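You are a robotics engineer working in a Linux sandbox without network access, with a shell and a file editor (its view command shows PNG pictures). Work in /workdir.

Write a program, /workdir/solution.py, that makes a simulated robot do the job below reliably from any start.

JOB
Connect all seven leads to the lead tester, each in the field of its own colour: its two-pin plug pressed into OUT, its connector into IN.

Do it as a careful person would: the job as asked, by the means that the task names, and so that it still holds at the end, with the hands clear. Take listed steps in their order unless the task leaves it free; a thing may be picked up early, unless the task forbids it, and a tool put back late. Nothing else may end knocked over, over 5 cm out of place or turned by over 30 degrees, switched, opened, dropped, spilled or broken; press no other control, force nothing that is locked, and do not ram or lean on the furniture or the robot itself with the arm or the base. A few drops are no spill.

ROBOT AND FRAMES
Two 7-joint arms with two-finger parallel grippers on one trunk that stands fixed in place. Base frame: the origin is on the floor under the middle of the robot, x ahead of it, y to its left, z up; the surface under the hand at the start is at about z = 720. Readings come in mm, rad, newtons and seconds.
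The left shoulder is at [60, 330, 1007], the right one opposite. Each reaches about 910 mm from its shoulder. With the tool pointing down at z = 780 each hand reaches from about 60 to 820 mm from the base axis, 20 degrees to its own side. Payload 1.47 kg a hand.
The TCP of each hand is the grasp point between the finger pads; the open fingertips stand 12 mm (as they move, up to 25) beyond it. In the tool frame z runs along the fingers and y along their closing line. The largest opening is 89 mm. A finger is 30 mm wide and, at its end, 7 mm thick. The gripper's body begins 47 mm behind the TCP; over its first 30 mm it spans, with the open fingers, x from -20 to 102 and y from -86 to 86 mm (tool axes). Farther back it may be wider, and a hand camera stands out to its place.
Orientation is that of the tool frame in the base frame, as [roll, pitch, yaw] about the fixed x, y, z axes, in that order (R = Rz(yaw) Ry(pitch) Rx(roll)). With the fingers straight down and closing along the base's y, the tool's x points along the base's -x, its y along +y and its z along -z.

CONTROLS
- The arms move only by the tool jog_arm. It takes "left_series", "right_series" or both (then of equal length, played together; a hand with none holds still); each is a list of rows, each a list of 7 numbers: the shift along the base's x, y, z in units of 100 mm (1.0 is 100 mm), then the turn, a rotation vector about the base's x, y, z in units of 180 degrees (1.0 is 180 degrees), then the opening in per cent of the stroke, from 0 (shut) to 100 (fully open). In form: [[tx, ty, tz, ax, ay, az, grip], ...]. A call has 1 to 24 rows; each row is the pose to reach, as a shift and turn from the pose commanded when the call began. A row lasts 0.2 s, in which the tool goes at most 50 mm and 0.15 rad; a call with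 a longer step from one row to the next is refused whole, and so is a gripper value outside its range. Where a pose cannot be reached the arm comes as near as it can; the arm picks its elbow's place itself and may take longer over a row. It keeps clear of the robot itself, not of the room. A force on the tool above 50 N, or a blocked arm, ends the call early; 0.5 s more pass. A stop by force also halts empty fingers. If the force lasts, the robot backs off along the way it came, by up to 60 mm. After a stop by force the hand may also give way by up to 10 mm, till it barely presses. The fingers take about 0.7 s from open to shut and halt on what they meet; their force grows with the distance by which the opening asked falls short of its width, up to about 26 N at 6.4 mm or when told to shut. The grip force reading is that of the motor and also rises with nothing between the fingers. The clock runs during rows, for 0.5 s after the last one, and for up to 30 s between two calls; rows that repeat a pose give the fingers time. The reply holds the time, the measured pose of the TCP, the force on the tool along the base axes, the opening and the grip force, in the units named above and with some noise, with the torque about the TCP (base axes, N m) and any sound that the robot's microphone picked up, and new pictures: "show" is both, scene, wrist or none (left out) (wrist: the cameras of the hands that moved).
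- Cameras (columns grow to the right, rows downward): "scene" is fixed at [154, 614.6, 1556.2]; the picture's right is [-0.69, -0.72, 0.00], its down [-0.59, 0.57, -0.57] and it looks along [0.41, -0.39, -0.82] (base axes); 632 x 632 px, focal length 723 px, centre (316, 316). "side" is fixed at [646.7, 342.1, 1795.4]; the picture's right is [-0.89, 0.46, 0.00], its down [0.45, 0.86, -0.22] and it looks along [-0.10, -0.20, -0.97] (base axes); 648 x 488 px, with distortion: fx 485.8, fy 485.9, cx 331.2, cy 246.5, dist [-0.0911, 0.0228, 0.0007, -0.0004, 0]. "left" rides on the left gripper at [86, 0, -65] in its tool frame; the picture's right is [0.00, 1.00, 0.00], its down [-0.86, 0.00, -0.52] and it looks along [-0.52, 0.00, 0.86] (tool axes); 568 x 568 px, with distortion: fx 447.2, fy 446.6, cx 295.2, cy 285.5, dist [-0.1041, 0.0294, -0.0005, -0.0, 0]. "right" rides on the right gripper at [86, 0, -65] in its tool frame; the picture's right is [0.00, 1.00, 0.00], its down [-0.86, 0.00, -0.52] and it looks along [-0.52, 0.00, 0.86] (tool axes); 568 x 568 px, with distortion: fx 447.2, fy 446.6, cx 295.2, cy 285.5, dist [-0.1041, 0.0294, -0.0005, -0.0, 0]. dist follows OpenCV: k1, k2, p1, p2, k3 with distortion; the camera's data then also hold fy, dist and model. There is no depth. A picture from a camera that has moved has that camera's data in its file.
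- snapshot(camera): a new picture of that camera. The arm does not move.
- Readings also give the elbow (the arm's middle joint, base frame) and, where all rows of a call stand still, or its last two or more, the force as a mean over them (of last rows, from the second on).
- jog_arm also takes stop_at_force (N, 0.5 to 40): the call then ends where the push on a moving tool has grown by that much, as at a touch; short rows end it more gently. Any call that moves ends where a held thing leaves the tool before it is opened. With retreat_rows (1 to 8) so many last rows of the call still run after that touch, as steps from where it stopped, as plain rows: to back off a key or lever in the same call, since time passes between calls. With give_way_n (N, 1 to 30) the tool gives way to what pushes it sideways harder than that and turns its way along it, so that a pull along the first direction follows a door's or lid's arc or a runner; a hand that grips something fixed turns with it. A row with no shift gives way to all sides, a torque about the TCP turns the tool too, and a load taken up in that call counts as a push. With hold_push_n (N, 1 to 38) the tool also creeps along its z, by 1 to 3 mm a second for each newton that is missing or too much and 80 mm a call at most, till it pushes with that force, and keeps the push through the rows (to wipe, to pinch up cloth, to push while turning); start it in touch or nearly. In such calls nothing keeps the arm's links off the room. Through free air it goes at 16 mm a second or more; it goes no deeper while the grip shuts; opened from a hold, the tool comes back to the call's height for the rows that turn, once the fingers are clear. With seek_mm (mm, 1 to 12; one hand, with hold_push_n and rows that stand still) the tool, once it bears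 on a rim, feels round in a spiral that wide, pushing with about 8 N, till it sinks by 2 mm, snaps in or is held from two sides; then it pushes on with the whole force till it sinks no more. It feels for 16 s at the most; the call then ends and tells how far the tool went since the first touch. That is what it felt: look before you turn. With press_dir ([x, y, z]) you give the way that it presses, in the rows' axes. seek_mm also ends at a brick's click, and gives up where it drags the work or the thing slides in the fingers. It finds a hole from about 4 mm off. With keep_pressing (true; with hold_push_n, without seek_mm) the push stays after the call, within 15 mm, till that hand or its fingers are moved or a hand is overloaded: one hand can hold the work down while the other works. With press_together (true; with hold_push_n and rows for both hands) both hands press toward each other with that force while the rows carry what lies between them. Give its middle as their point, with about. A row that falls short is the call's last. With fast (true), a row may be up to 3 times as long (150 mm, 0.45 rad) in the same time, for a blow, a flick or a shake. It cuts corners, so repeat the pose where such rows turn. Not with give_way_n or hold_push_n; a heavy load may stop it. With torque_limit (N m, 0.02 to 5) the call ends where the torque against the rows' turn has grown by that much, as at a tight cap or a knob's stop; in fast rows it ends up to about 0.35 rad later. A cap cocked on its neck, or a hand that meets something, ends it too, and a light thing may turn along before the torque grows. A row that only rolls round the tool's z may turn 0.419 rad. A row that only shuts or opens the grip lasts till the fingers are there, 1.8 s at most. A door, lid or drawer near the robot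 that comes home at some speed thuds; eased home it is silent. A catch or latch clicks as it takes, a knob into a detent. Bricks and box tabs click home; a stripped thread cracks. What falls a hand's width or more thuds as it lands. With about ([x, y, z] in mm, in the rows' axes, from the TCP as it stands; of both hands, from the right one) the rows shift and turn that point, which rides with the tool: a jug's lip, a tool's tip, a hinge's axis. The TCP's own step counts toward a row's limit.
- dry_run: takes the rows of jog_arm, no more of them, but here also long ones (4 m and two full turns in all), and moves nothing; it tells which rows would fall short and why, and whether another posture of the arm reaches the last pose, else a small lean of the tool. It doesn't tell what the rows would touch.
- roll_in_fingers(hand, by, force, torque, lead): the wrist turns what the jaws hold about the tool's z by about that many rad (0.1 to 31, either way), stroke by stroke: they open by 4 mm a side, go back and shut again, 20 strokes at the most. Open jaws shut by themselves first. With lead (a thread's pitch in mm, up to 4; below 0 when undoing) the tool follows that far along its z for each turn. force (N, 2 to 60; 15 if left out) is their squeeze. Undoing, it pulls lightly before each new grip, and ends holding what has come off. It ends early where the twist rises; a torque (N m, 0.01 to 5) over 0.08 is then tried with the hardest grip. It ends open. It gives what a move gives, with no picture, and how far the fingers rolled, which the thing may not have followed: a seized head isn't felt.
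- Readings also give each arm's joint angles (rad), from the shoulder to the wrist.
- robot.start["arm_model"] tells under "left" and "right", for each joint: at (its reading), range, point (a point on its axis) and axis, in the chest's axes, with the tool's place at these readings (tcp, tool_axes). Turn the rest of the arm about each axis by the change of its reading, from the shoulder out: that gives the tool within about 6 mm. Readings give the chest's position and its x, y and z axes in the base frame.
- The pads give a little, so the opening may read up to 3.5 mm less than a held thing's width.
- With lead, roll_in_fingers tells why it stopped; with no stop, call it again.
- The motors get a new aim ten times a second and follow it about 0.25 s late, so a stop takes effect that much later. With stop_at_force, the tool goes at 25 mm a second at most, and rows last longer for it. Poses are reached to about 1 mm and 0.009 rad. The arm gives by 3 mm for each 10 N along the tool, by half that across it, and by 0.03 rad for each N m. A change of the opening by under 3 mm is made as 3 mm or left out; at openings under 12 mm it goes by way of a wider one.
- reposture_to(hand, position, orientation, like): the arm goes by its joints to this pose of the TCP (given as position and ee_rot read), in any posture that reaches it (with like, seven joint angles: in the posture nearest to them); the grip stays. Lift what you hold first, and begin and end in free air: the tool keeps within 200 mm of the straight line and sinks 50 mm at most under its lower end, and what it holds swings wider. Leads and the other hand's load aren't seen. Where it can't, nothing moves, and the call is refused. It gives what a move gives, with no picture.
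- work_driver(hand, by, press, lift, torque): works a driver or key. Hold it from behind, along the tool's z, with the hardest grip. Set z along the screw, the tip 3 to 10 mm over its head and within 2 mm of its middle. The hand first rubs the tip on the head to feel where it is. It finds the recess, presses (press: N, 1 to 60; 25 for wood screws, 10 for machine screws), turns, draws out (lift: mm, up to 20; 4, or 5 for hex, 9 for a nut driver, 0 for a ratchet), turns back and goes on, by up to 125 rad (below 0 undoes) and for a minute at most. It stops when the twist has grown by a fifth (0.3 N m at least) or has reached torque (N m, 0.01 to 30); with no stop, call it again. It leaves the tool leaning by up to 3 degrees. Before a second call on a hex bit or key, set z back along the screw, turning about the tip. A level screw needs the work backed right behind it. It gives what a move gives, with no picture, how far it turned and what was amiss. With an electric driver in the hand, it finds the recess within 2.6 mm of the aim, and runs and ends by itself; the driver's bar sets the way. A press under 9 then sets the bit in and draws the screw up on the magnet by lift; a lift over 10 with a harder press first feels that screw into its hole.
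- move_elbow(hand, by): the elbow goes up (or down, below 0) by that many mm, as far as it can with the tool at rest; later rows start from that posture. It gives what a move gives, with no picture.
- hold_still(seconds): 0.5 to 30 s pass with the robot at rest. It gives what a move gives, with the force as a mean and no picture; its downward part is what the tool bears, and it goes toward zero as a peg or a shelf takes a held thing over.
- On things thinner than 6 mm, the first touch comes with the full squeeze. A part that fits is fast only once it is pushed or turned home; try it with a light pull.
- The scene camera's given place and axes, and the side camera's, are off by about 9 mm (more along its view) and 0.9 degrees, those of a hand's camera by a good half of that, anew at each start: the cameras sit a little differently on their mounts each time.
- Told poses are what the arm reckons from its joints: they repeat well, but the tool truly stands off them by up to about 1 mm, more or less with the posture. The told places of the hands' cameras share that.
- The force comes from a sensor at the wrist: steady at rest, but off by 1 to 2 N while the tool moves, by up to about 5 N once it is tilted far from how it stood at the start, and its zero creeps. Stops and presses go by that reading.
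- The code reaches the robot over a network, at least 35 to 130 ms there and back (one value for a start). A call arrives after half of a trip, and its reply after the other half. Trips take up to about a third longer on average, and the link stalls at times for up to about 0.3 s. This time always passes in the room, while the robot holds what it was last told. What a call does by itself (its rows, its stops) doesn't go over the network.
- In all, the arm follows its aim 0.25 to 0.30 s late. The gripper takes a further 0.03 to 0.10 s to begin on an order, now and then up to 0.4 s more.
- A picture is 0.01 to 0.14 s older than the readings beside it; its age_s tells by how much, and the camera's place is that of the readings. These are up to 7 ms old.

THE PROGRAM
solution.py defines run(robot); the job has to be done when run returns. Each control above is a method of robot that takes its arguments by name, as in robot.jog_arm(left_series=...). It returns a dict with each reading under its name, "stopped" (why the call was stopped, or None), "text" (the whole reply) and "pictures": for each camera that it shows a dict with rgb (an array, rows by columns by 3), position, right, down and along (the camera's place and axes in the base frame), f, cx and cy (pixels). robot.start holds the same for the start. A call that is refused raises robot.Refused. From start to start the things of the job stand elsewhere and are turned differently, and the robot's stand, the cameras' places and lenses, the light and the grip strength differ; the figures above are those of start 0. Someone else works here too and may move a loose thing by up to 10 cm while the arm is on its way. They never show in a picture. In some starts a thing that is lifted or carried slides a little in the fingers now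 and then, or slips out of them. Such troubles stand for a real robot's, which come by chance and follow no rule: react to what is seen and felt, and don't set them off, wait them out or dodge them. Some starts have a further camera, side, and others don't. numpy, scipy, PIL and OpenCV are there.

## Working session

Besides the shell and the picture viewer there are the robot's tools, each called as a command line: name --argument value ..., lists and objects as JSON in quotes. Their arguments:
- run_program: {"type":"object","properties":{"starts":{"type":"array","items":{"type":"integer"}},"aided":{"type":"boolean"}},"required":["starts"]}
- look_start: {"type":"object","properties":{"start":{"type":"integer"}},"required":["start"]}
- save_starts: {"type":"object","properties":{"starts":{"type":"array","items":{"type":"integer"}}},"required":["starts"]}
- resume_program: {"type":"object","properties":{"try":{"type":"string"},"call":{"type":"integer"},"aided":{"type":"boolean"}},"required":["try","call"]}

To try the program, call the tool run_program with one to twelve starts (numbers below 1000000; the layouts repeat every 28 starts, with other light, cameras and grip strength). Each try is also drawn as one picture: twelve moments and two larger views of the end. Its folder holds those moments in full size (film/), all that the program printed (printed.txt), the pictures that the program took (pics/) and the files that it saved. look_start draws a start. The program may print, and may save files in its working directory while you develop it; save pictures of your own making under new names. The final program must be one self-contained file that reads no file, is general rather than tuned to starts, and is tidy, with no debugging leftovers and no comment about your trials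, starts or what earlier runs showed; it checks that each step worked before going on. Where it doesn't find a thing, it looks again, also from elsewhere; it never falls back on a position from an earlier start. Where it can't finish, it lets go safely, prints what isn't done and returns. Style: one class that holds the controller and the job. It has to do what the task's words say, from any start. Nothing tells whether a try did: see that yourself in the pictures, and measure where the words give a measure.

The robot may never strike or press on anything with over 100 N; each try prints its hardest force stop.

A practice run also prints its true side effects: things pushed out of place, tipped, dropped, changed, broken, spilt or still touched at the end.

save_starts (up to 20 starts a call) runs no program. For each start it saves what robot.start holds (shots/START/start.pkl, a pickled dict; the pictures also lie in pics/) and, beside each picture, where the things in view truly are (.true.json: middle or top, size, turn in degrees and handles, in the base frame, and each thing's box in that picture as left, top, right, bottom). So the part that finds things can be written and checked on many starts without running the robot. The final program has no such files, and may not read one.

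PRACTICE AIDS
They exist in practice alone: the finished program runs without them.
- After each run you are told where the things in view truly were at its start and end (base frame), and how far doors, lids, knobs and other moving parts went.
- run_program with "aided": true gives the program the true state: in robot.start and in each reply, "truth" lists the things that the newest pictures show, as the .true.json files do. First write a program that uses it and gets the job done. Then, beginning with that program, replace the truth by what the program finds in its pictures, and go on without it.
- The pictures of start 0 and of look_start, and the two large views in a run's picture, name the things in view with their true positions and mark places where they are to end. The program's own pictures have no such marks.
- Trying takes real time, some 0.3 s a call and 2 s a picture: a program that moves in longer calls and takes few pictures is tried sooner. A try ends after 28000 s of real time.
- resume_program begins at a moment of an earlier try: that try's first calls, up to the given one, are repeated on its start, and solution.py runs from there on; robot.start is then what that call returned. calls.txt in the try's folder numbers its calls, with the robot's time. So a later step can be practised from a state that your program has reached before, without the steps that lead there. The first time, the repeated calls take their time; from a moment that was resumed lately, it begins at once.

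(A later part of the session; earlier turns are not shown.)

```bash
cd /workdir; cat src/a_geom.py src/a_hand.py src/c_arm.py src/d_parts.py
```

```text
import functools
import itertools

import numpy as np
import cv2
from scipy.optimize import least_squares
from scipy.spatial import cKDTree
from scipy.spatial.transform import Rotation

X, Y, Z = np.eye(3)
HANDS = ('left', 'right')
SIDE = {'left': 1, 'right': -1}
OPEN = 88.9
DOWN = np.diag([-1.0, 1.0, -1.0])
TABLE = 720.0


# ---------------------------------------------------------------- geometry
# A pose is a 4 x 4 matrix in mm.

def turn(vector):
    return cv2.Rodrigues(np.asarray(vector, float))[0]


def turn_vector(matrix):
    return Rotation.from_matrix(matrix[:3, :3]).as_rotvec()


def pose(position=(0, 0, 0), axes=np.eye(3)):
    out = np.eye(4)
    out[:3, :3], out[:3, 3] = axes, position
    return out


def inverse(T):
    return pose(-T[:3, :3].T @ T[:3, 3], T[:3, :3].T)


def apply(T, points):
    return np.asarray(points, float) @ T[:3, :3].T + T[:3, 3]


def shifted(T, by):
    return pose(T[:3, 3] + by, T[:3, :3])


def small_move(six):
    return pose(six[:3], turn(six[3:6]))


def flat_pose(x, y, z, yaw):
    return pose((x, y, z), turn(Z * yaw))


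def yaw_of(T):
    return np.arctan2(T[1, 0], T[0, 0])


def unit(vector):
    return vector / max(np.linalg.norm(vector), 1e-9)


def distance(A, B):
    """How far two poses are apart: mm and rad."""
    return np.linalg.norm(A[:3, 3] - B[:3, 3]), np.linalg.norm(turn_vector(A @ inverse(B)))


def is_near(A, B, mm, rad):
    return bool((np.array(distance(A, B)) < (mm, rad)).all())


# ---------------------------------------------------------------- cameras
# A view is a dict: a hand camera's picture freed of distortion, the camera's pose as told and as calibrated,
# and the mask of the pixels that are blind (outside the picture or on the fingers).

SIZE, FOCUS = 640, 447.0
LENS = np.array([[FOCUS, 0, SIZE / 2], [0, FOCUS, SIZE / 2], [0, 0, 1]])
RAYS = (np.stack([*np.meshgrid(np.arange(SIZE), np.arange(SIZE)), np.ones((SIZE, SIZE))], -1)
        @ np.linalg.inv(LENS).T).astype(np.float32)
CAMERA = np.array([86.0, 0.0, -65.0])


def make_view(picture, hand, tool, gap, mount):
    u, _, vt = np.linalg.svd(np.array([picture[k] for k in ('right', 'down', 'along')], float).T)
    lens = np.array([[picture['f'], 0, picture['cx']], [0, picture.get('fy', picture['f']), picture['cy']], [0, 0, 1]])
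    places = cv2.initUndistortRectifyMap(lens, np.array(picture.get('dist', np.zeros(5)), float), None, LENS,
                                         (SIZE, SIZE), cv2.CV_32FC2)[0]
    rgb = np.ascontiguousarray(picture['rgb'])
    view = {'rgb': cv2.remap(rgb, places, None, cv2.INTER_CUBIC, borderMode=cv2.BORDER_REPLICATE),
            'outside': ((places < 1) | (places > np.array(rgb.shape[1::-1]) - 2)).any(-1),
            'told': pose(picture['position'], u @ vt), 'hand': hand, 'tool': tool, 'gap': gap}
    return mounted(view, mount)


def mounted(view, mount):
    """Sets the camera's pose, and what follows from it, for a correction of its mount."""
    view['pose'] = view['told'] @ mount
    fingers = covered(view, *(apply(view['tool'], block) for block in finger_blocks(view['gap'])))
    view['blind'] = cv2.dilate(fingers, np.ones((11, 11), np.uint8)) | view['outside']
    view['blind'][[0, -1]] = view['blind'][:, [0, -1]] = 1
    return view


def project(camera, points):
    q = apply(inverse(camera), points)
    return np.clip(q[..., :2] / np.maximum(q[..., 2:], 5.0), -9, 9) * FOCUS + SIZE / 2


def covered(view, *bodies):
    """Mask of the pixels that show these convex bodies (each a set of points in the base frame)."""
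    mask = np.zeros((SIZE, SIZE), np.uint8)
    for points in bodies:
        cv2.fillConvexPoly(mask, cv2.convexHull(np.round(project(view['pose'], points)).astype(np.int32)), 1)
    return mask


def open_sight(view, pixels):
    return sample(view['blind'], pixels) == 0


def sample(image, pixels):
    pixels = pixels.astype(np.float32)
    return cv2.remap(image, pixels[..., 0], pixels[..., 1], cv2.INTER_LINEAR, borderMode=cv2.BORDER_REPLICATE)


def grid(x0, x1, y0, y1, step):
    """Points of a plane's patch; rows run along x and columns along y."""
    x, y = np.meshgrid(np.arange(x0, x1 + step / 2, step), np.arange(y0, y1 + step / 2, step), indexing='ij')
    return np.stack([x, y, np.zeros_like(x)], -1)


def box_points(half_x, half_y, z0, z1, step):
    """A list of points that fill a box."""
    return (grid(-half_x, half_x, -half_y, half_y, step)[:, :, None] + Z * np.arange(z0, z1 + 1, step)[:, None]).reshape(-1, 3)


def peak(score):
    """Place (row, column; between the cells) and height of a map's maximum."""
    at = np.array(np.unravel_index(np.argmax(score), score.shape))
    fine = at.astype(float)
    for axis, step in enumerate(np.eye(2, dtype=int)):
        if 0 < at[axis] < score.shape[axis] - 1:
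            a, b, c = score[tuple(at - step)], score[tuple(at)], score[tuple(at + step)]
            fine[axis] += 0.5 * (a - c) / min(a - 2 * b + c, -1e-9)
    return fine, float(score[tuple(at)])


# ---------------------------------------------------------------- the hand

def other(hand):
    return HANDS[1 - HANDS.index(hand)]


def tip_length(gap):
    """How far the fingertips stand beyond the TCP at an opening."""
    return 12.0 + np.sqrt(55.0 ** 2 - (gap / 2 - 9.0) ** 2) - 42.0


def box_corners(x0, x1, y0, y1, z0, z1):
    return np.array([(x, y, z) for x in (x0, x1) for y in (y0, y1) for z in (z0, z1)], float)


def finger_blocks(gap):
    """Convex blocks (tool frame) that hold the fingers and their links."""
    tip, half = tip_length(gap), gap / 2
    blocks = [box_corners(-15, 15, half, half + 7, tip - 45, tip),
              box_corners(-13, 13, half, half + 14, tip - 50, tip - 14),
              np.vstack([box_corners(-14, 14, half, half + 22, tip - 50, tip - 36),
                         box_corners(-14, 14, half, half + 42, tip - 66, tip - 56)])]
    return blocks + [block * (1, -1, 1) for block in blocks]


def box_edges(x0, x1, y0, y1, z0, z1, step):
    """Points along the edges of a box."""
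    corners = box_corners(x0, x1, y0, y1, z0, z1)
    return np.unique(np.vstack([np.linspace(a, b, int(np.abs(a - b).max() / step) + 2)
                                for a in corners for b in corners if (a < b).sum() == 1 and (a == b).sum() == 2]), axis=0)


@functools.lru_cache(None)
def hand_balls(gap):
    """Balls (x, y, z, radius; tool frame) that outline the hand at an opening, with a margin."""
    tip, half = tip_length(gap), gap / 2
    finger = [(box_edges(-15, 15, half, half + 7, tip - 14, tip, 11), 0),
              (box_edges(-13, 13, half, half + 14, tip - 36, tip - 14, 14), 1),
              (box_edges(-14, 14, half + 10, half + 22, tip - 48, tip - 36, 30), 2),
              (box_edges(-14, 14, 30, 53 + 0.75 * half + 4, tip - 72, tip - 58, 20), 3)]
    pieces = finger + [(points * (1, -1, 1), radius) for points, radius in finger] + [
        (box_edges(-20, 20, -52, 52, -75, -47, 22), 4), (box_edges(-38, 38, -45, 45, -185, -85, 35), 5),
        (box_edges(-55, -30, -25, 25, -118, -78, 26), 4), (box_edges(66, 108, -16, 16, -100, -60, 22), 6)]
    return np.vstack([np.c_[points, np.full(len(points), radius)] for points, radius in pieces])


def hand_at(tool, gap):
    balls = hand_balls(round(gap))
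    return np.c_[apply(tool, balls[:, :3]), balls[:, 3]]


def lowest(balls):
    return (balls[:, 2] - balls[:, 3]).min()


def facing(heading, lean=0.0):
    """Tool axes with the camera on the side of a heading and the fingers leaning that way."""
    return turn(Z * (heading - np.pi)) @ DOWN @ turn(Y * lean)


def looking_at(place, direction, reach, heading):
    """Tool pose whose camera sees a place along a direction, from reach mm away and clear of the fingers."""
    line = np.array([-np.sin(0.38), 0.0, np.cos(0.38)])
    axes = facing(heading)
    axis = np.cross(axes @ line, direction)
    axes = turn(unit(axis) * np.arcsin(np.linalg.norm(axis))) @ axes
    return pose(place - direction * reach - axes @ CAMERA, axes)

# ---------------------------------------------------------------- the arms
# The same joint angles give mirrored postures of the two arms.

PARKED = np.array([-0.55, -1.05, 0.0, 2.35, 0.0, 1.8, -2.0])
SWIVELS = [np.array([0.4 + 0.8 * k, 0.3, -k, 1.7, 0.3 * k, 1.2, -2.0]) for k in (0.0, 0.6, -0.6, 1.2, -1.2)]
LEANING = [np.array([0.4 + 0.8 * k, 0.45, -k, 2.2, -k, -0.3, -2.4]) for k in (0.6, 1.0, 0.2, -0.6)]
TRAVEL_HEIGHT = TABLE + 280
GENTLE = (16.0, 0.09)


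def arm_chain(start, hand):
    """The arm's joints and tool in the base frame, at the joint readings 'at'."""
    model = start['arm_model'][hand]
    chest = pose(start['chest position'], np.array(start['chest axes'], float).T)
    axes = np.array([unit(chest[:3, :3] @ a) for a in np.array(model['axis'], float)])
    cross = np.array([np.cross(np.eye(3), a) for a in axes])
    return {'at': np.array(model['at']), 'range': np.array(model['range']), 'axes': axes,
            'cross': cross, 'square': cross @ cross, 'points': apply(chest, model['point']),
            'tool': chest @ pose(model['tcp'], np.array(model['tool_axes'], float).T)}


def arm_at(chain, joints):
    """Tool pose, and a point on and the direction of each joint's axis."""
    change = (joints - chain['at'])[:, None, None]
    turns = np.eye(3) + np.sin(change) * chain['cross'] + (1 - np.cos(change)) * chain['square']
    R, t, points, axes = np.eye(3), np.zeros(3), [], []
    for point, axis, own in zip(chain['points'], chain['axes'], turns):
        points.append(R @ point + t)
        axes.append(R @ axis)
        R = R @ own
        t = points[-1] - R @ point
    return pose(t, R) @ chain['tool'], np.array(points), np.array(axes)


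def follow(chain, joints, goal):
    """Joints after the arm has followed its aim to a nearby pose, the tool's pose, and the joints' places and axes."""
    low, high = chain['range'].T
    at, points, axes = arm_at(chain, joints)
    for _ in range(3):
        error = np.append((goal[:3, 3] - at[:3, 3]) / 1000, cv2.Rodrigues(goal[:3, :3] @ at[:3, :3].T)[0])
        if error @ error < 1e-7:
            break
        lever = (at[:3, 3] - points) / 1000
        jacobian = np.hstack([axes[:, [1, 2, 0]] * lever[:, [2, 0, 1]] - axes[:, [2, 0, 1]] * lever[:, [1, 2, 0]], axes]).T
        for _ in range(2):
            change = jacobian.T @ np.linalg.solve(jacobian @ jacobian.T + 2e-4 * np.eye(6), error)
            beyond = (joints + change < low) | (joints + change > high)
            if not beyond.any():
                break
            jacobian = jacobian * ~beyond
        joints = np.clip(joints + change, low, high)
        at, points, axes = arm_at(chain, joints)
    return joints, at, (points, axes)


def step_count(start, target, step, swing):
    return int(np.ceil(max(*np.divide(distance(start, target), (step, swing)), 0.5)))


def between(start, target, share):
    return pose(start[:3, 3] + (target - start)[:3, 3] * share, turn(turn_vector(target @ inverse(start)) * share) @ start[:3, :3])


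def steps(start, targets, step=45.0, swing=0.14):
    """Poses along straight lines from the start through the targets, at most step mm and swing rad apart."""
    return [at[0] for at in joint_steps([start], [[target] for target in targets], step, swing)]


def joint_steps(starts, stages, step=45.0, swing=0.14):
    """The same for tools that move together; each stage has a target for each of them."""
    path = []
    for targets in stages:
        count = max(step_count(*ends, step, swing) for ends in zip(starts, targets))
        path += [[between(*ends, k / count) for ends in zip(starts, targets)] for k in range(1, count + 1)]
        starts = targets
    return path


def link_balls(points, axes):
    """Balls (x, y, z, radius) that hold the arm's links, from the places and axes of its joints."""
    wrist = points[4]
    forearm, knuckle = wrist + axes[4] * ((points[3] - wrist) @ axes[4]), points[6] + axes[6] * ((wrist - points[6]) @ axes[6])
    places = [np.linspace(points[0], points[2], 5), np.linspace(forearm, wrist, 7), np.linspace(knuckle, points[6], 3)]
    places += [middle + np.outer((-1, 1), axis) * 50 for middle, axis in
               ((points[2], axes[3]), (points[3], axes[3]), (forearm, axes[3]), (wrist, axes[5] * 0.8))]
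    return np.c_[np.vstack(places), [65] * 5 + [55] * 7 + [50] * 3 + [58] * 6 + [52] * 2]


def arm_balls(chain, joints, gap):
    tool, *links = arm_at(chain, joints)
    return np.vstack([hand_at(tool, gap), link_balls(*links)])


def arm_blocks(chain, joints, gap):
    """Blocks round an arm and its hand."""
    tool, points, axes = arm_at(chain, joints)
    half = 58 + 0.4 * gap
    return [block(tool, -20, 20, -gap / 2 - 25, gap / 2 + 25, -47, 27), block(tool, -55, 112, -half, half, -190, -40),
            *(block(pose(ball[:3]), *np.tile((-0.9 * ball[3], 0.9 * ball[3]), 3)) for ball in link_balls(points, axes))]


def posture_near(chain, joints, goal):
    """Joints that put the tool at a pose, found from a starting posture; None where that fails."""
    endless = dict(chain, range=chain['range'] * np.array([1, 1, 1, 1, 1, 1, 9])[:, None])
    at = arm_at(chain, joints)[0]
    for aim in steps(at, [goal], 150, 0.4) + [goal]:
        joints, at, _ = follow(endless, joints, aim)
    joints = np.append(joints[:6], (joints[6] + np.pi) % (2 * np.pi) - np.pi)
    return joints if has_arrived(chain, joints, at, goal) else None


def gliding(chain, joints, target, gap, obstacles):
    """Small steps of the joints to a posture, with the tool on or near a straight line; None where the arm would touch."""
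    start, goal = arm_at(chain, joints)[0], arm_at(chain, target)[0]
    count = int(max(np.abs(target - joints).max() / 0.35, distance(start, goal)[0] / 60)) + 1
    for straight in (True, False):
        postures = [joints]
        for done in range(count):
            aim, posture = between(start, goal, (done + 1) / count), postures[-1] + (target - postures[-1]) / (count - done)
            posture = follow(chain, posture, aim)[0] if straight else posture
            if (not is_near(arm_at(chain, posture)[0], aim, 20 + gap, 0.6) or np.abs(posture - postures[-1]).max() > 0.6
                    or clearance(arm_balls(chain, posture, gap), obstacles) < 0):
                break
            postures.append(posture)
        else:
            return postures[1:]
    return None


def has_arrived(chain, joints, at, goal):
    """Is the tool at its goal, with some travel left in every joint and a bend in the elbow?"""
    low, high = chain['range'].T
    return (np.abs(at - goal)[:3].max() < 1.5 and np.abs(at - goal)[:3, :3].max() < 0.01
            and (joints > low + 0.05).all() and (joints < high - 0.05).all() and joints[3] > 0.65)


def rehearse(chain, joints, legs):
    """The joints after some legs, each (targets, opening, obstacles); None where the arm can't follow or would touch."""
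    at = arm_at(chain, joints)[0]
    for targets, gap, obstacles in legs:
        for goal in steps(at, targets):
            before, most = joints, 0.1 + np.dot(distance(at, goal), (1 / 120, 2.5))
            joints, at, links = follow(chain, joints, goal)
            if (not has_arrived(chain, joints, at, goal) or np.abs(joints - before).max() > min(most, 0.5)
                    or clearance(np.vstack([hand_at(goal, gap), link_balls(*links)]), obstacles) < 0):
                return None
    return joints


def passage(chain, joints, seed, legs):
    """The postures through which the arm glides to the first pose of some legs, and its joints after the legs; or None.

    It arrives in a posture like the seed. With no seed it takes no postures, and just follows the tool there."""
    targets, gap, obstacles = legs[0]
    start = joints if seed is None else posture_near(chain, seed, targets[0])
    last = None if start is None else rehearse(chain, start, legs)
    postures = [] if last is None or seed is None else gliding(chain, joints, start, gap, obstacles)
    return None if last is None or postures is None else (postures, last)


def rehearse_together(chains, joints, stages, obstacles):
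    """Rehearses stages for both arms at once, each with an end in its hand; they have to keep clear of each other."""
    joints = list(joints)

    def others(k):
        return obstacles + arm_blocks(chains[1 - k], joints[1 - k], 28)

    halves = [eased(others(k), arm_balls(chains[k], joints[k], 28))[1] for k in (0, 1)]
    for goals in joint_steps([arm_at(*arm)[0] for arm in zip(chains, joints)], stages, *GENTLE):
        for k in (0, 1):
            joints[k] = rehearse(chains[k], joints[k], [([goals[k]], 28, (packed(others(k))[0], halves[k]))])
            if joints[k] is None:
                return None
    return joints


def raised(chain, tool, gap):
    """The pose over a tool pose from which the hand can travel above everything on the table."""
    return in_reach(chain, shifted(tool, Z * max(TRAVEL_HEIGHT - lowest(hand_at(tool, gap)), 0)))


def stretch(chain, tool):
    """The distance from the shoulder to the wrist that a tool pose needs."""
    x, y, z = apply(inverse(tool), chain['points'][0])
    return np.hypot(np.hypot(x, y) - 76, z + 247)


def in_reach(chain, tool):
    """A pose, drawn toward the shoulder as far as the arm's length asks."""
    inward = unit((chain['points'][0] - tool[:3, 3]) * (1, 1, 0))
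    nearer = (shifted(tool, way * inward) for way in range(0, 500, 10))
    return next((near for near in nearer if stretch(chain, near) <= 625), tool)


# ---------------------------------------------------------------- the ends of a lead
# A part's frame: x toward its tip, y along its width. Each piece of it is a tube of sections
# (x, half width, half thickness) with a squareness, a sideways offset and a material.

PIN = [(9.5, 2, 2), (25.5, 2, 2), (27, 1, 1)]
BARREL = [(11.5, 4, 4), (26, 4, 4)]
CORD = ([(-42, 2.2, 2.2), (-27, 2.2, 2.2)], 2, 0, 'plastic')
PIECES = {
    'plug': [([(-27, 9.6, 7.5), (-23, 8.8, 7.5), (-18.5, 8.9, 7.5), (-11.5, 13.4, 7.5), (9.5, 14, 7.5)], 12, 0, 'plastic'),
             (PIN, 2, -PIN_OFFSET, 'brass'), (PIN, 2, PIN_OFFSET, 'brass'), CORD],
    'connector': [([(-26, 3.3, 3.3), (-15, 4.6, 4.6), (-15, 9, 5.5), (-13, 10.5, 7), (10, 10.5, 7), (11.5, 9, 5.5)],
                   5, 0, 'plastic'), (BARREL, 2, -4, 'plastic'), (BARREL, 2, 4, 'plastic'), CORD]}
TIP = {'plug': 27.0, 'connector': 26.0}
WIDTH = {'plug': 28.0, 'connector': 21.0}
LYING = {'plug': 7.5, 'connector': 7.0}


def even_points(line, step):
    """A polyline resampled in even steps of at most step."""
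    along = np.append(0, np.cumsum(np.linalg.norm(np.diff(line, axis=0), axis=1)))
    at = np.linspace(0, along[-1], max(int(np.ceil(along[-1] / step)), 4) + 1)
    return np.stack([np.interp(at, along, column) for column in np.transpose(line)], 1)


def tube(sections, squareness, offset, step):
    """Middles and outward area vectors of the facets of a closed tube."""
    sections = np.array([(sections[0][0], 0, 0), *sections, (sections[-1][0], 0, 0)], float)
    angle = np.linspace(0, 2 * np.pi, 97)
    ring = np.stack([np.cos(angle), np.sin(angle)], 1)
    size = sections[:, 1:].max(0)
    ring = even_points(size * ring / np.linalg.norm(ring, squareness, axis=1, keepdims=True), step) / size
    profile = np.vstack([even_points(part, step)[k:] for k, part in ((0, sections[:2]), (1, sections[1:-1]),
                                                                     (1, sections[-2:]))])
    mesh = np.concatenate([np.repeat(profile[:, None, :1], len(ring), 1), profile[:, None, 1:] * ring], -1)
    a, b, c, d = mesh[:-1, :-1], mesh[:-1, 1:], mesh[1:, 1:], mesh[1:, :-1]
    return ((a + b + c + d) / 4 + Y * offset).reshape(-1, 3), np.cross(c - a, d - b).reshape(-1, 3) / 2


def part_skin(kind, step):
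    """Facets of a part: middles, area vectors, and whether each is of brass."""
    tubes = [tube(sections, squareness, offset, step) for sections, squareness, offset, _ in PIECES[kind]]
    brass = [np.full(len(points), piece[3] == 'brass') for (points, _), piece in zip(tubes, PIECES[kind])]
    return np.vstack([t[0] for t in tubes]), np.vstack([t[1] for t in tubes]), np.concatenate(brass)


SKINS = {kind: (part_skin(kind, 4.5), part_skin(kind, 2.0)) for kind in PIECES}
BLOCKS = {kind: [tube(*piece[:3], 3.0)[0] for piece in pieces] for kind, pieces in PIECES.items()}


def part_blocks(kind, part):
    """The pieces of a part at a pose, each as a set of points in the base frame."""
    return [apply(part, points) for points in BLOCKS[kind]]
```

```bash
cd /workdir; cat src/e_see.py src/f_room.py src/g_grips.py
```

```text
# ---------------------------------------------------------------- seeing the leads
# Colours are taken relative to the bare table beside them: mean contrast() and the spread of its brightness.

TABLE_TINT = np.array([-0.45, -0.10, -0.01])
TINTS = {'grey': (-0.05, 0.10, 0.08, 0.20), 'green': (-0.45, -0.42, -0.08, 0.22), 'brown': (-0.55, 0.36, -0.22, 0.22),
         'blue': (-0.21, -0.25, 0.70, 0.22), 'white': (0.52, 0.08, 0.05, 0.16), 'red': (-0.37, 1.00, -0.46, 0.22),
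         'black': (-0.85, 0.09, 0.08, 0.20), 'brass': (0.0, 0.24, -0.48, 0.35),
         'table': (0.0, 0.0, 0.0, 0.14), 'shadow': (-0.38, 0.0, 0.0, 0.22), 'sunlit': (0.35, 0.03, -0.07, 0.22),
         'casing': (-0.35, -0.16, 0.30, 0.30)}
DAYLIGHT = np.array([0.0, -0.022, 0.06])
# The upright faces of a hanging end catch the window's light, in which colourless plastic looks bluish.
DAYLIT = {'white': (0.2, -0.01, 0.19, 0.25), 'grey': (-0.15, -0.01, 0.21, 0.25), 'black': (-0.8, -0.01, 0.21, 0.25)}
# What a lead's plastic may pass for in a sheen or in shade, and how much that counts for it: where a lead of that
# other colour may be, and where none can be.
KIN = {'black': {'grey': (0.4, 0.9)}, 'grey': {'white': (0.1, 0.5), 'black': (-0.2, 0.5)}, 'white': {'grey': (0.2, 0.9)},
       'brown': {'red': (0.1, 0.5), 'black': (-0.2, 0.0)}, 'red': {'brown': (0.2, 0.5)}, 'green': {}, 'blue': {}}


def panel_white(view, tester):
    """Samples of contrast() on the plain rim of the tester's top."""
    pixels = project(view['pose'], apply(tester, grid(-79, 28, -120, 120, 1)[::107, ::48]))
    return list(sample(contrast(view['rgb']), pixels)[open_sight(view, pixels)])


def cast_on_tester(view, tester):
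    """For each pixel the depth at which it meets the tester (huge if it misses), and that point in its frame."""
    camera = (inverse(tester) @ view['pose']).astype(np.float32)
    rays = cv2.transform(RAYS, camera[:3, :3])
    rays[rays == 0] = 1e-9
    low, high = ((np.float32(corner) - camera[:3, 3]) / rays for corner in
                 ((TESTER_NEAR - 1, -TESTER_END - 1, -TESTER_HEIGHT), (TESTER_FAR + 1, TESTER_END + 1, 0)))
    enter, leave = np.minimum(low, high).max(-1), np.maximum(low, high).min(-1)
    depth = np.where((enter < leave) & (enter > 0), enter, np.float32(9999))
    return depth, camera[:3, 3] + rays * depth[..., None]


def table_shade(colours, bare, white):
    """The colour that the table has, or would have, at each pixel."""
    small, bare = (cv2.resize(a, None, fx=0.125, fy=0.125, interpolation=cv2.INTER_AREA)
                   for a in (colours, bare.astype(np.float32)))
    shade = np.zeros_like(small) + (white + TABLE_TINT).astype(np.float32)
    for blur, spread in ((14, (0.5, 0.06, 0.1)), (7, (0.3, 0.04, 0.07)), (4, (0.18, 0.03, 0.05))):
        weight = (bare * np.exp(-0.5 * (((small - shade) / spread) ** 2).sum(-1))).astype(np.float32)[..., None]
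        shade = ((cv2.GaussianBlur(small * weight, (0, 0), blur) + 0.01 * shade)
                 / (cv2.GaussianBlur(weight, (0, 0), blur)[..., None] + 0.01))
    return cv2.resize(shade, (SIZE, SIZE))


def unlikeness(tint, material):
    """Squared distance of each pixel's tint from a material's, in units of its spread."""
    *mean, spread = material
    hue = np.array([0, mean[1], mean[2]])
    cover = (np.diag([spread, 0.025, 0.03]) ** 2 + np.diag([0, 1, 1]) * (0.08 ** 2 * hue @ hue)
             + 0.05 * np.outer(hue, hue) + np.outer(DAYLIGHT, DAYLIGHT))
    whiten = np.linalg.cholesky(np.linalg.inv(cover)).T
    return cv2.transform(cv2.transform(tint, np.c_[whiten, -whiten @ mean]) ** 2, np.ones((1, 3)))


def classify(view, tester, white):
    """Adds to a view each pixel's material, how sure that is, and where the tester shows."""
    smooth = cv2.GaussianBlur(view['rgb'].astype(np.float32), (0, 0), 0.9)
    colours = contrast(smooth)
    view['depth'], view['hit'] = cast_on_tester(view, tester)
    tint = colours - table_shade(colours, (view['blind'] == 0) & (view['depth'] > 9000), white)
    apart = {name: unlikeness(tint, material) for name, material in TINTS.items()}
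    apart['white'] -= np.clip((smooth[..., 1] - 205) / 3, 0, 8) * (tint[..., 0] > 0.15)
    table = np.stack([*apart.values(), np.full((SIZE, SIZE), 14, np.float32)])
    best, second = np.partition(table, 1, axis=0)[:2]
    view['evidence'] = {name: np.clip((np.where(apart[name] == best, second, best) - apart[name]) * 20, -100, 100)
                        .astype(np.int8) for name in (*FIELDS, 'brass')}
    view['daylit'] = {name: np.clip((best - unlikeness(tint, material)) * 30, -100, 100).astype(np.int8)
                      for name, material in DAYLIT.items()}
    view['bare'] = ((np.minimum(np.minimum(apart['table'], apart['shadow']), apart['sunlit']) == best)
                    & (colours[..., 1] < white[1]))
    return view


def sight(view, colour, known=(), absent=(), hanging=False):
    """Two maps from -1 to 1 (0: can't tell): does a pixel show this lead's plastic, and does it show brass?

    Known parts, given as (kind, pose), are blanked out; absent are the colours of leads that cannot be there."""
    plastic, brass = (view['evidence'][name].astype(np.float32) / 100 for name in (colour, 'brass'))
    if hanging and colour in DAYLIT:
        plastic = np.maximum(plastic, view['daylit'][colour] / np.float32(100))
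    brass = np.maximum(brass, np.minimum(plastic, -0.01))
    for name, worth in KIN[colour].items():
        plastic = np.where(view['evidence'][name] > -20, np.maximum(plastic, worth[name in absent]), plastic)
    alike = np.abs(view['hit'][..., 1] - socket_place(colour, 'plug')[1]) < 24
    if colour in ('white', 'grey'):
        alike = cv2.dilate((panel_picture(view['hit']).min(-1) > 140).astype(np.uint8), np.ones((5, 5), np.uint8)) > 0
    alike &= (view['depth'] < 9000) & (view['hit'][..., 2] > -4)
    maps = np.stack([np.where(alike, np.minimum(plastic, 0.1), plastic), brass], -1)
    for kind, part in known:
        maps[cv2.dilate(covered(view, *part_blocks(kind, part)), np.ones((5, 5), np.uint8)) > 0] = -0.3
    maps[view['blind'] > 0] = 0
    return {'view': view, 'maps': maps, 'matrix': LENS @ inverse(view['pose'])[:3], 'eye': view['pose'][:3, 3]}


def sights_of(sights, place):
    """The sights that show a place, less the pixels in which the tester stands before it."""
    out = []
    for s in sights:
        u, v, depth = s['matrix'] @ np.append(place, 1)
        if depth > 40 and -15 < min(u, v) / depth and max(u, v) / depth < SIZE + 15:
            out.append(dict(s, maps=s['maps'] * (s['view']['depth'] > depth - 25)[..., None], scale=FOCUS / depth))
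    return out


def softened(sights, blur):
    return [dict(s, maps=cv2.GaussianBlur(s['maps'], (0, 0), blur * s['scale'])) for s in sights]


def look_up(maps, homogeneous):
    depth = np.maximum(homogeneous[..., 2, :], 1.0)
    return cv2.remap(maps, homogeneous[..., 0, :] / depth, homogeneous[..., 1, :] / depth, cv2.INTER_LINEAR)


def pose_scores(sights, skin, poses):
    """The evidence (mm2) within the part's outline, summed over the sights, for each of many poses."""
    points, areas, brass = skin
    corners = np.vstack([points.T, np.ones(len(points))]).astype(np.float32)
    facets = np.vstack([areas.T, -(points * areas).sum(1)]).astype(np.float32)
    total = np.zeros(len(poses))
    for s in sights:
        eye = np.einsum('nji,nj->ni', poses[:, :3, :3], s['eye'] - poses[:, :3, 3])
        shown = np.maximum(np.c_[eye, np.ones(len(eye))].astype(np.float32) @ facets, 0)
        values = look_up(s['maps'], ((s['matrix'] @ poses).astype(np.float32).reshape(-1, 4) @ corners)
                         .reshape(len(poses), 3, -1))
        total += (shown * np.where(brass, 1.5 * values[..., 1], values[..., 0])).sum(1) / np.linalg.norm(eye, axis=1)
    bottom = (poses[:, 2].astype(np.float32) @ corners).min(1)
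    return total - 8.0 * len(sights) * np.maximum(TABLE - 1 - bottom, 0) ** 2


def many_moves(sixes):
    out = np.tile(np.eye(4), (len(sixes), 1, 1))
    out[:, :3, :3], out[:, :3, 3] = Rotation.from_rotvec(sixes[:, 3:]).as_matrix(), sixes[:, :3]
    return out


def climb(sights, skin, part, spread, rounds, count, stiffness=0.0):
    """Score and pose of the best fit near a pose, by a random search that narrows; spread is in the part's frame."""
    random = np.random.default_rng(0)
    mean, shape = np.zeros(6), np.eye(6)
    for _ in range(rounds):
        half = random.standard_normal((count // 2, 6)) @ np.linalg.cholesky(shape).T
        tries = mean + np.vstack([half, -half])
        scores = pose_scores(sights, skin, part @ many_moves(tries * spread)) - stiffness * (tries ** 2).sum(1)
        best = tries[np.argsort(-scores)[:count // 6]]
        shape = 0.3 * shape + 0.7 * (best - mean).T @ (best - mean) / len(best) + 1e-6 * np.eye(6)
        mean = best.mean(0)
    part = part @ small_move(mean * spread)
    return pose_scores(sights, skin, part[None])[0], part


def outline(view, kind, part):
    """Masks of a part's plastic and brass in a view, and each pixel's distance from them."""
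    blocks = list(zip(part_blocks(kind, part), PIECES[kind]))
    body, pins = (covered(view, *(points for points, piece in blocks if piece[3] == made_of)) > 0
                  for made_of in ('plastic', 'brass'))
    return body, pins, cv2.distanceTransform((~(body | pins)).astype(np.uint8), cv2.DIST_L2, 3)


def likeness(sights, kind, part):
    """How well a pose explains the pictures: up to 1, high where the outline is filled and stands free."""
    sums, counts = np.zeros(3), np.zeros(3)
    for s in sights:
        body, pins, away = outline(s['view'], kind, part)
        ring = (away > 1.5 * s['scale']) & (away < 5 * s['scale'])
        for k, values in enumerate((s['maps'][body, 0], -s['maps'][ring, 0], s['maps'][pins & ~body, 1])):
            sums[k] += values.sum()
            counts[k] += np.count_nonzero(values)
    fill, free, pins = sums / (counts + 30)
    return min(fill, fill / 2 + free - 0.5) + (0.4 * min(pins - 0.3, 0) if kind == 'plug' else 0)


def adapted(s, kind, part):
    """A sight in which the plastic near a part is told from the rest by the colours inside and around its outline."""
    (body, _, away), free = outline(s['view'], kind, part), s['view']['blind'] == 0
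    inside = (cv2.distanceTransform(body.astype(np.uint8), cv2.DIST_L2, 3) > 1.5 * s['scale']) & free
    zone = (away < 9 * s['scale']) & free
    ring = zone & (away > 2.5 * s['scale'])
    if min(inside.sum(), ring.sum()) < 40:
        return s
    colours = cv2.transform(cv2.GaussianBlur(s['view']['rgb'].astype(np.float32), (0, 0), 0.8),
                            np.array([(1, 1, 1), (9, -9, 0), (-4, -4, 8)]) / 36)
    near, far = (cKDTree(known[::max(len(known) // 400, 1)]).query(colours[zone], k=[20])[0][:, 0] + 0.4
                 for known in (colours[inside], colours[ring]))
    maps = s['maps'].copy()
    maps[zone, 0] = np.clip(2 * (far - near) / (far + near), -1, 1)
    return dict(s, maps=maps)


def polished(sights, kind, part):
    """A part's pose, fitted more finely by the colours that it has just here."""
    for _ in range(2):
        own = [adapted(s, kind, part) for s in sights_of(sights, part[:3, 3])]
        _, part = climb(softened(own, 0.6), SKINS[kind][1], part, np.array((1, 1, 1, 0.15, 0.06, 0.06)), 9, 72)
    return part


def lumps(sights, places, count):
    """Those of the places at which the sights show a lump of the lead's colour."""
    votes, seen = np.zeros(len(places)), np.zeros(len(places))
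    corners = np.pad(np.vstack([places.T, np.ones(len(places))]), ((0, 0), (0, -len(places) % 1000)), mode='edge')
    for s in sights:
        known = (s['maps'][..., 0] != 0).astype(np.float32)
        scale = FOCUS / max(1.2 * (s['eye'][2] - TABLE), 180)
        inner, outer = (cv2.GaussianBlur(s['maps'][..., 0] + known, (0, 0), 5.5 * scale),
                        cv2.blur(s['maps'][..., 0] + known, (int(90 * scale),) * 2))
        at = (s['matrix'] @ corners).astype(np.float32)
        lump, known, depth = look_up(np.stack([inner - outer, known, s['view']['depth']], -1),
                                     at.reshape(3, -1, 1000).swapaxes(0, 1)).reshape(-1, 3)[:len(places)].T
        known = known * (depth > at[2, :len(places)] - 5)
        votes += lump * known
        seen += known
    votes, found = votes / (seen + 0.7), []
    while len(found) < count and votes.max() > 0.15:
        found.append(places[np.argmax(votes)])
        votes[np.linalg.norm(places - found[-1], axis=1) < 24] = 0
    return found


def fit_part(sights, kind, place, stance):
    """The best pose of a part near a place: 'lying' flat on the table, 'hanging' by its cord, or turned in 'any' way."""
    sights, lying = sights_of(sights, place), stance == 'lying'
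    freedom = np.array([1, 1, 0, 0, 0, 1]) if lying else np.ones(6)
    sixes = np.c_[np.random.default_rng(0).normal(0, 3, (1200, 3)), Rotation.random(1200, random_state=0).as_rotvec()]
    if lying:
        place, sixes[:, 5] = np.append(place[:2], TABLE + LYING[kind]), np.linspace(0, 2 * np.pi, len(sixes))
    seeds = pose(place) @ many_moves(sixes[::4 if lying else 1] * freedom) @ pose(X * 4)
    if stance == 'hanging':
        seeds = pose(place, turn(Y * np.pi / 2)) @ many_moves(np.vstack([sixes * (2.5, 1.5, 1.5, 0, tilt, tilt) for tilt in (0.2, 0.55)]))
        seeds = seeds @ many_moves(np.outer(np.arange(len(seeds)), (0, 0, 0, 1, 0, 0)))
    soft = softened(sights, 2.0)
    seeds = list(seeds[np.argsort(-pose_scores(soft, SKINS[kind][0], seeds))[:3 if lying else 9]])
    seeds += [] if stance == 'hanging' else [part @ pose(-8 * X, turn(Z * np.pi)) for part in seeds[:2]]
    fits = [climb(soft, SKINS[kind][0], part, freedom * (3, 3, 3, 0.4, 0.2, 0.2), 5, 60) for part in seeds]
    seeds = [part for _, part in sorted(fits, key=lambda fit: -fit[0])[:2 if lying else 3]]
    seeds += [] if lying else [rolled(seeds[0], degrees) for degrees in (45, 90, 135)]
    sharp = softened(sights, 0.8)
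    score, part = max((climb(sharp, SKINS[kind][1], part, freedom * (1, 1, 1, 0.15, 0.06, 0.06), 5 if lying else 9, 72)
                       for part in seeds), key=lambda fit: fit[0])
    return {'pose': part, 'score': score, 'likeness': likeness(sights, kind, part)}


def fit_anyhow(sights, kind, place):
    """The best pose of a part near a place; it is taken to lie flat unless another pose fits clearly better."""
    flat, free = (fit_part(sights, kind, place, stance) for stance in ('lying', 'any'))
    return flat if flat['score'] > 0.95 * free['score'] else free


def best_fits(sights, kinds, room, count, stance=None):
    """Fits of some kinds of end to the lumps that the sights show among some places, the likeliest first."""
    fits = [dict(fit_part(sights, kind, lump, stance) if stance else fit_anyhow(sights, kind, lump), kind=kind)
            for lump in lumps(sights, room[room[:, 2] > TABLE + 4], count) for kind in kinds]
    return sorted((fit for fit in fits if fit['likeness'] > 0.15), key=lambda fit: -fit['likeness'])


def differ(first, second):
    """Has anything moved between two pictures of a camera at rest?"""
    change = cv2.GaussianBlur(np.log((first + 20.0) / (second + 20.0)), (0, 0), 2)
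    return (np.abs(change - change.mean((0, 1))).max(-1) > 0.2).sum() > 25


# ---------------------------------------------------------------- the room
# An obstacle is a block: (pose of its middle, half sizes).

def block(frame, x0, x1, y0, y1, z0, z1):
    low, high = np.array([(x0, y0, z0), (x1, y1, z1)], float)
    return frame @ pose((low + high) / 2), (high - low) / 2


def packed(blocks):
    return np.array([inverse(frame)[:3] for frame, _ in blocks]), np.array([half for _, half in blocks])


def clearance(balls, obstacles, axis=None):
    """The least distance between balls and packed blocks (with axis 1: each block); below 0 where they cut."""
    frames, halves = obstacles
    beyond = np.abs(frames[:, :, :3] @ balls[:, :3].T + frames[:, :, 3:]) - halves[..., None]
    return (np.sqrt((np.maximum(beyond, 0) ** 2).sum(1)) + np.minimum(beyond.max(1), 0) - balls[:, 3]).min(axis)


def eased(blocks, balls):
    """Packed blocks; those that some balls cut already are shrunk, so that the balls can get away from them."""
    frames, halves = packed(blocks)
    return frames, halves + 1.5 * np.minimum(clearance(balls, (frames, halves), 1) - 2, 0)[:, None]


def walls(left):
    """The table, the wall on its left, the shelf over its far side and the robot's mast."""
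    return [block(np.eye(4), *sides) for sides in (
        (-200, 1500, -1500, 1500, 0, TABLE), (-500, 1500, left, 1500, 0, 2500),
        (700, 1500, -1500, 1500, 1340, 2500), (-200, -20, -70, 70, 0, 1800))]


def map_table(views, tester, parts, step=5.0):
    """The table's left edge, and blocks round the other things that stand on it."""
    plane = grid(100, 1150, -800, 900, step) + Z * TABLE
    bare, seen = np.zeros((2,) + plane.shape[:2], bool)
    for view in views:
        pixels = project(view['pose'], plane)
        shown = open_sight(view, pixels) & (sample(view['depth'], pixels) > 9000)
        bare |= shown & (sample(view['bare'].astype(np.uint8), pixels) > 0)
        seen |= shown
    _, pieces, stats, _ = cv2.connectedComponentsWithStats(cv2.erode(bare.astype(np.uint8), np.ones((3, 3))), connectivity=4)
    x, y = plane[pieces == 1 + np.argmax(stats[1:, 4])][:, :2].T
    near, far, left = np.percentile(x, 0.2), np.percentile(x, 99.8), np.percentile(y[x > 350], 99.7)
    rest = seen & ~bare & (plane[..., 0] > near + 20) & (plane[..., 0] < far - 20) & (plane[..., 1] < left - 20)
    local = apply(inverse(tester), plane)
    rest &= (np.abs(local[..., 0] + 24) > 90) | (np.abs(local[..., 1]) > TESTER_END + 30)
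    for part in parts:
        rest &= np.linalg.norm(plane - part[:3, 3], axis=-1) > 45
    rest = cv2.morphologyEx(rest.astype(np.uint8), cv2.MORPH_OPEN, np.ones((4, 4)))
    things = []
    for outline in cv2.findContours(rest, cv2.RETR_EXTERNAL, cv2.CHAIN_APPROX_SIMPLE)[0]:
        points = plane[outline[:, 0, 1], outline[:, 0, 0], :2].astype(np.float32)
        middle, sides, degrees = cv2.minAreaRect(points)
        a, b = np.array(sides) / 2 + 8
        things.append(block(flat_pose(*middle, TABLE, np.radians(degrees)), -a, a, -b, b, 0, min(20 + 1.4 * min(a, b), 220)))
    return left, things


# ---------------------------------------------------------------- grips and routes
# A grip is the tool's pose in the part's frame. The fingers slant in from the cord's end of a part, so that the hand
# clears the table where the part lies and the tester where it stands upright.

FINGER_FRONT = {'plug': 7.0, 'connector': 8.5}
CORD_WIDTH = 3.0
SEATED = {'plug': 10.0, 'connector': 12.0}
HANGING = TABLE + 440
# Where the connector may wait while the plug goes in: beyond and beside OUT (mm). The first place is for the field at
# the right end alone, whose slack would otherwise fall on the leads that lie there.
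WAITING_PLACES = ((90, 230), (-30, 230), (-90, 230), (-140, 200), (-190, 160), (-220, 100))
# Tries at a socket: the push (N), how widely to feel for it and along which places to push cords off it first (mm),
# and whether to take a half seated end anew.
TRIES = ((30, 4, (), False), (36, 5, ((0, 72), (0, -13), (0, 0), (16, 0), (-16, 0), (0, 0), (0, 18)), True),
         (36, 7, ((-30, 72), (-30, 0), (36, 0), (0, 0), (0, 20), (0, -13)), False),
         (36, 11, ((16, 72), (16, -13), (-16, -13), (-16, 20)), True))
# Ways to look at a hanging end, from the side and from the front: how far ahead and inward for each step down.
HANGING_VIEWS = (((1.0, 1.3), (1.2, 1.8), (0.7, 0.9), (1.5, 1.3)), ((0.9, 0), (1.2, 0), (1.7, 0), (1.2, 0.4), (2.4, 0)))
AIR_SLANTS = {'plug': (48, 55, 62, 72, 82), 'connector': (45, 36, 55, 30, 24, 64, 73, 82)}
# The heading at which a hand has its camera toward the robot and a little toward the other hand.
INWARD = {'left': -2.85, 'right': 2.85}
# Kinds of grip, the best first. In degrees: the slant, the hand's place round the part (0: over its broad face),
# and the hand's turn about its own axis (0: the camera is on the tip's side).
SEATING_GRIPS = {'plug': [(60, 0, 0), (52, 0, 0), (47, 0, 0)],
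                 'connector': [(45, 0, 0), (55, 0, 0), (36, 0, 0), (65, 0, 0), (28, 0, 0)]}
LIFTING_GRIPS = [(slant, round_part, spin) for round_part in (0, 90) for slant, spin in
                ((0, 0), (0, 180), (20, 0), (-20, 180), (40, 0), (20, 180), (-20, 0), (58, 0), (40, 180))]


def is_backward(grip):
    """Is the camera on the cord's side?"""
    return bool(grip[0, 0] < 0)


def bearing(tool):
    """The heading in which the fingers point."""
    return np.arctan2(tool[1, 2], tool[0, 2])


def mate_of(end):
    return end[0], 'connector' if end[1] == 'plug' else 'plug'


def slanted_grip(slant, front, depth, gap):
    """Fingers at a slant to the part; they end at x = front, and their lowest corners lie at z = depth."""
    x, z = X * np.cos(slant) + Z * np.sin(slant), X * np.sin(slant) - Z * np.cos(slant)
    end = X * (front - 15 * x[0]) + Z * (depth + 15 * abs(x[2]))
    return pose(end - tip_length(gap) * z, np.c_[x, np.cross(z, x), z])


def rolled(part, degrees):
    return part @ pose(axes=turn(X * np.radians(degrees)))


def spun(frame, degrees):
    return frame @ pose(axes=turn(Z * np.radians(degrees)))


def upright(tester, colour, kind, height):
    """The pose of a part that stands over its socket at a height, its upper face toward the robot."""
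    return tester @ pose(socket_place(colour, kind) + Z * height, np.c_[-Z, -Y, -X])


def part_block(kind, part):
    return block(part, -30, TIP[kind], -WIDTH[kind] / 2, WIDTH[kind] / 2, -LYING[kind], LYING[kind])


def overhang(axes, hold):
    """How far the fingers, or the end that they hold, reach below the TCP."""
    part = np.vstack(part_blocks(hold['end'][1], pose(axes=axes) @ inverse(hold['grip'])))
    return -min(lowest(hand_at(pose(axes=axes), hold['width'])), part[:, 2].min())


def room_for_fingers(pick, width, obstacles):
    return min(clearance(hand_at(pick, gap), obstacles) for gap in (width, width + 14))


def way_in(pick, reach):
    """The pose from which the open fingers come down round a part."""
    return shifted(pick, unit(Z - pick[:3, 1] * pick[2, 1]) * reach)


def both_ways(first, last):
    """The short and the long turn from one heading to another."""
    change = (last - first + np.pi) % (2 * np.pi) - np.pi
    return change, change - np.copysign(2 * np.pi, change)


def turning_route(places, first, change):
    """Poses through places, with the fingers down and the camera's heading changing evenly."""
    places = even_points(np.array(places), 80)
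    return [pose(place, facing(first + change * share)) for place, share in zip(places, np.linspace(0, 1, len(places)))]


def orbit(tool, pivot, angle, way):
    """Poses of a tool that swings round the upright line through a pivot, while this shifts along a way."""
    return [pose(pivot + way * share, turn(Z * angle * share)) @ pose(-pivot) @ tool
            for share in np.linspace(0, 1, int(abs(angle) / 0.5) + 2)[1:]]
```

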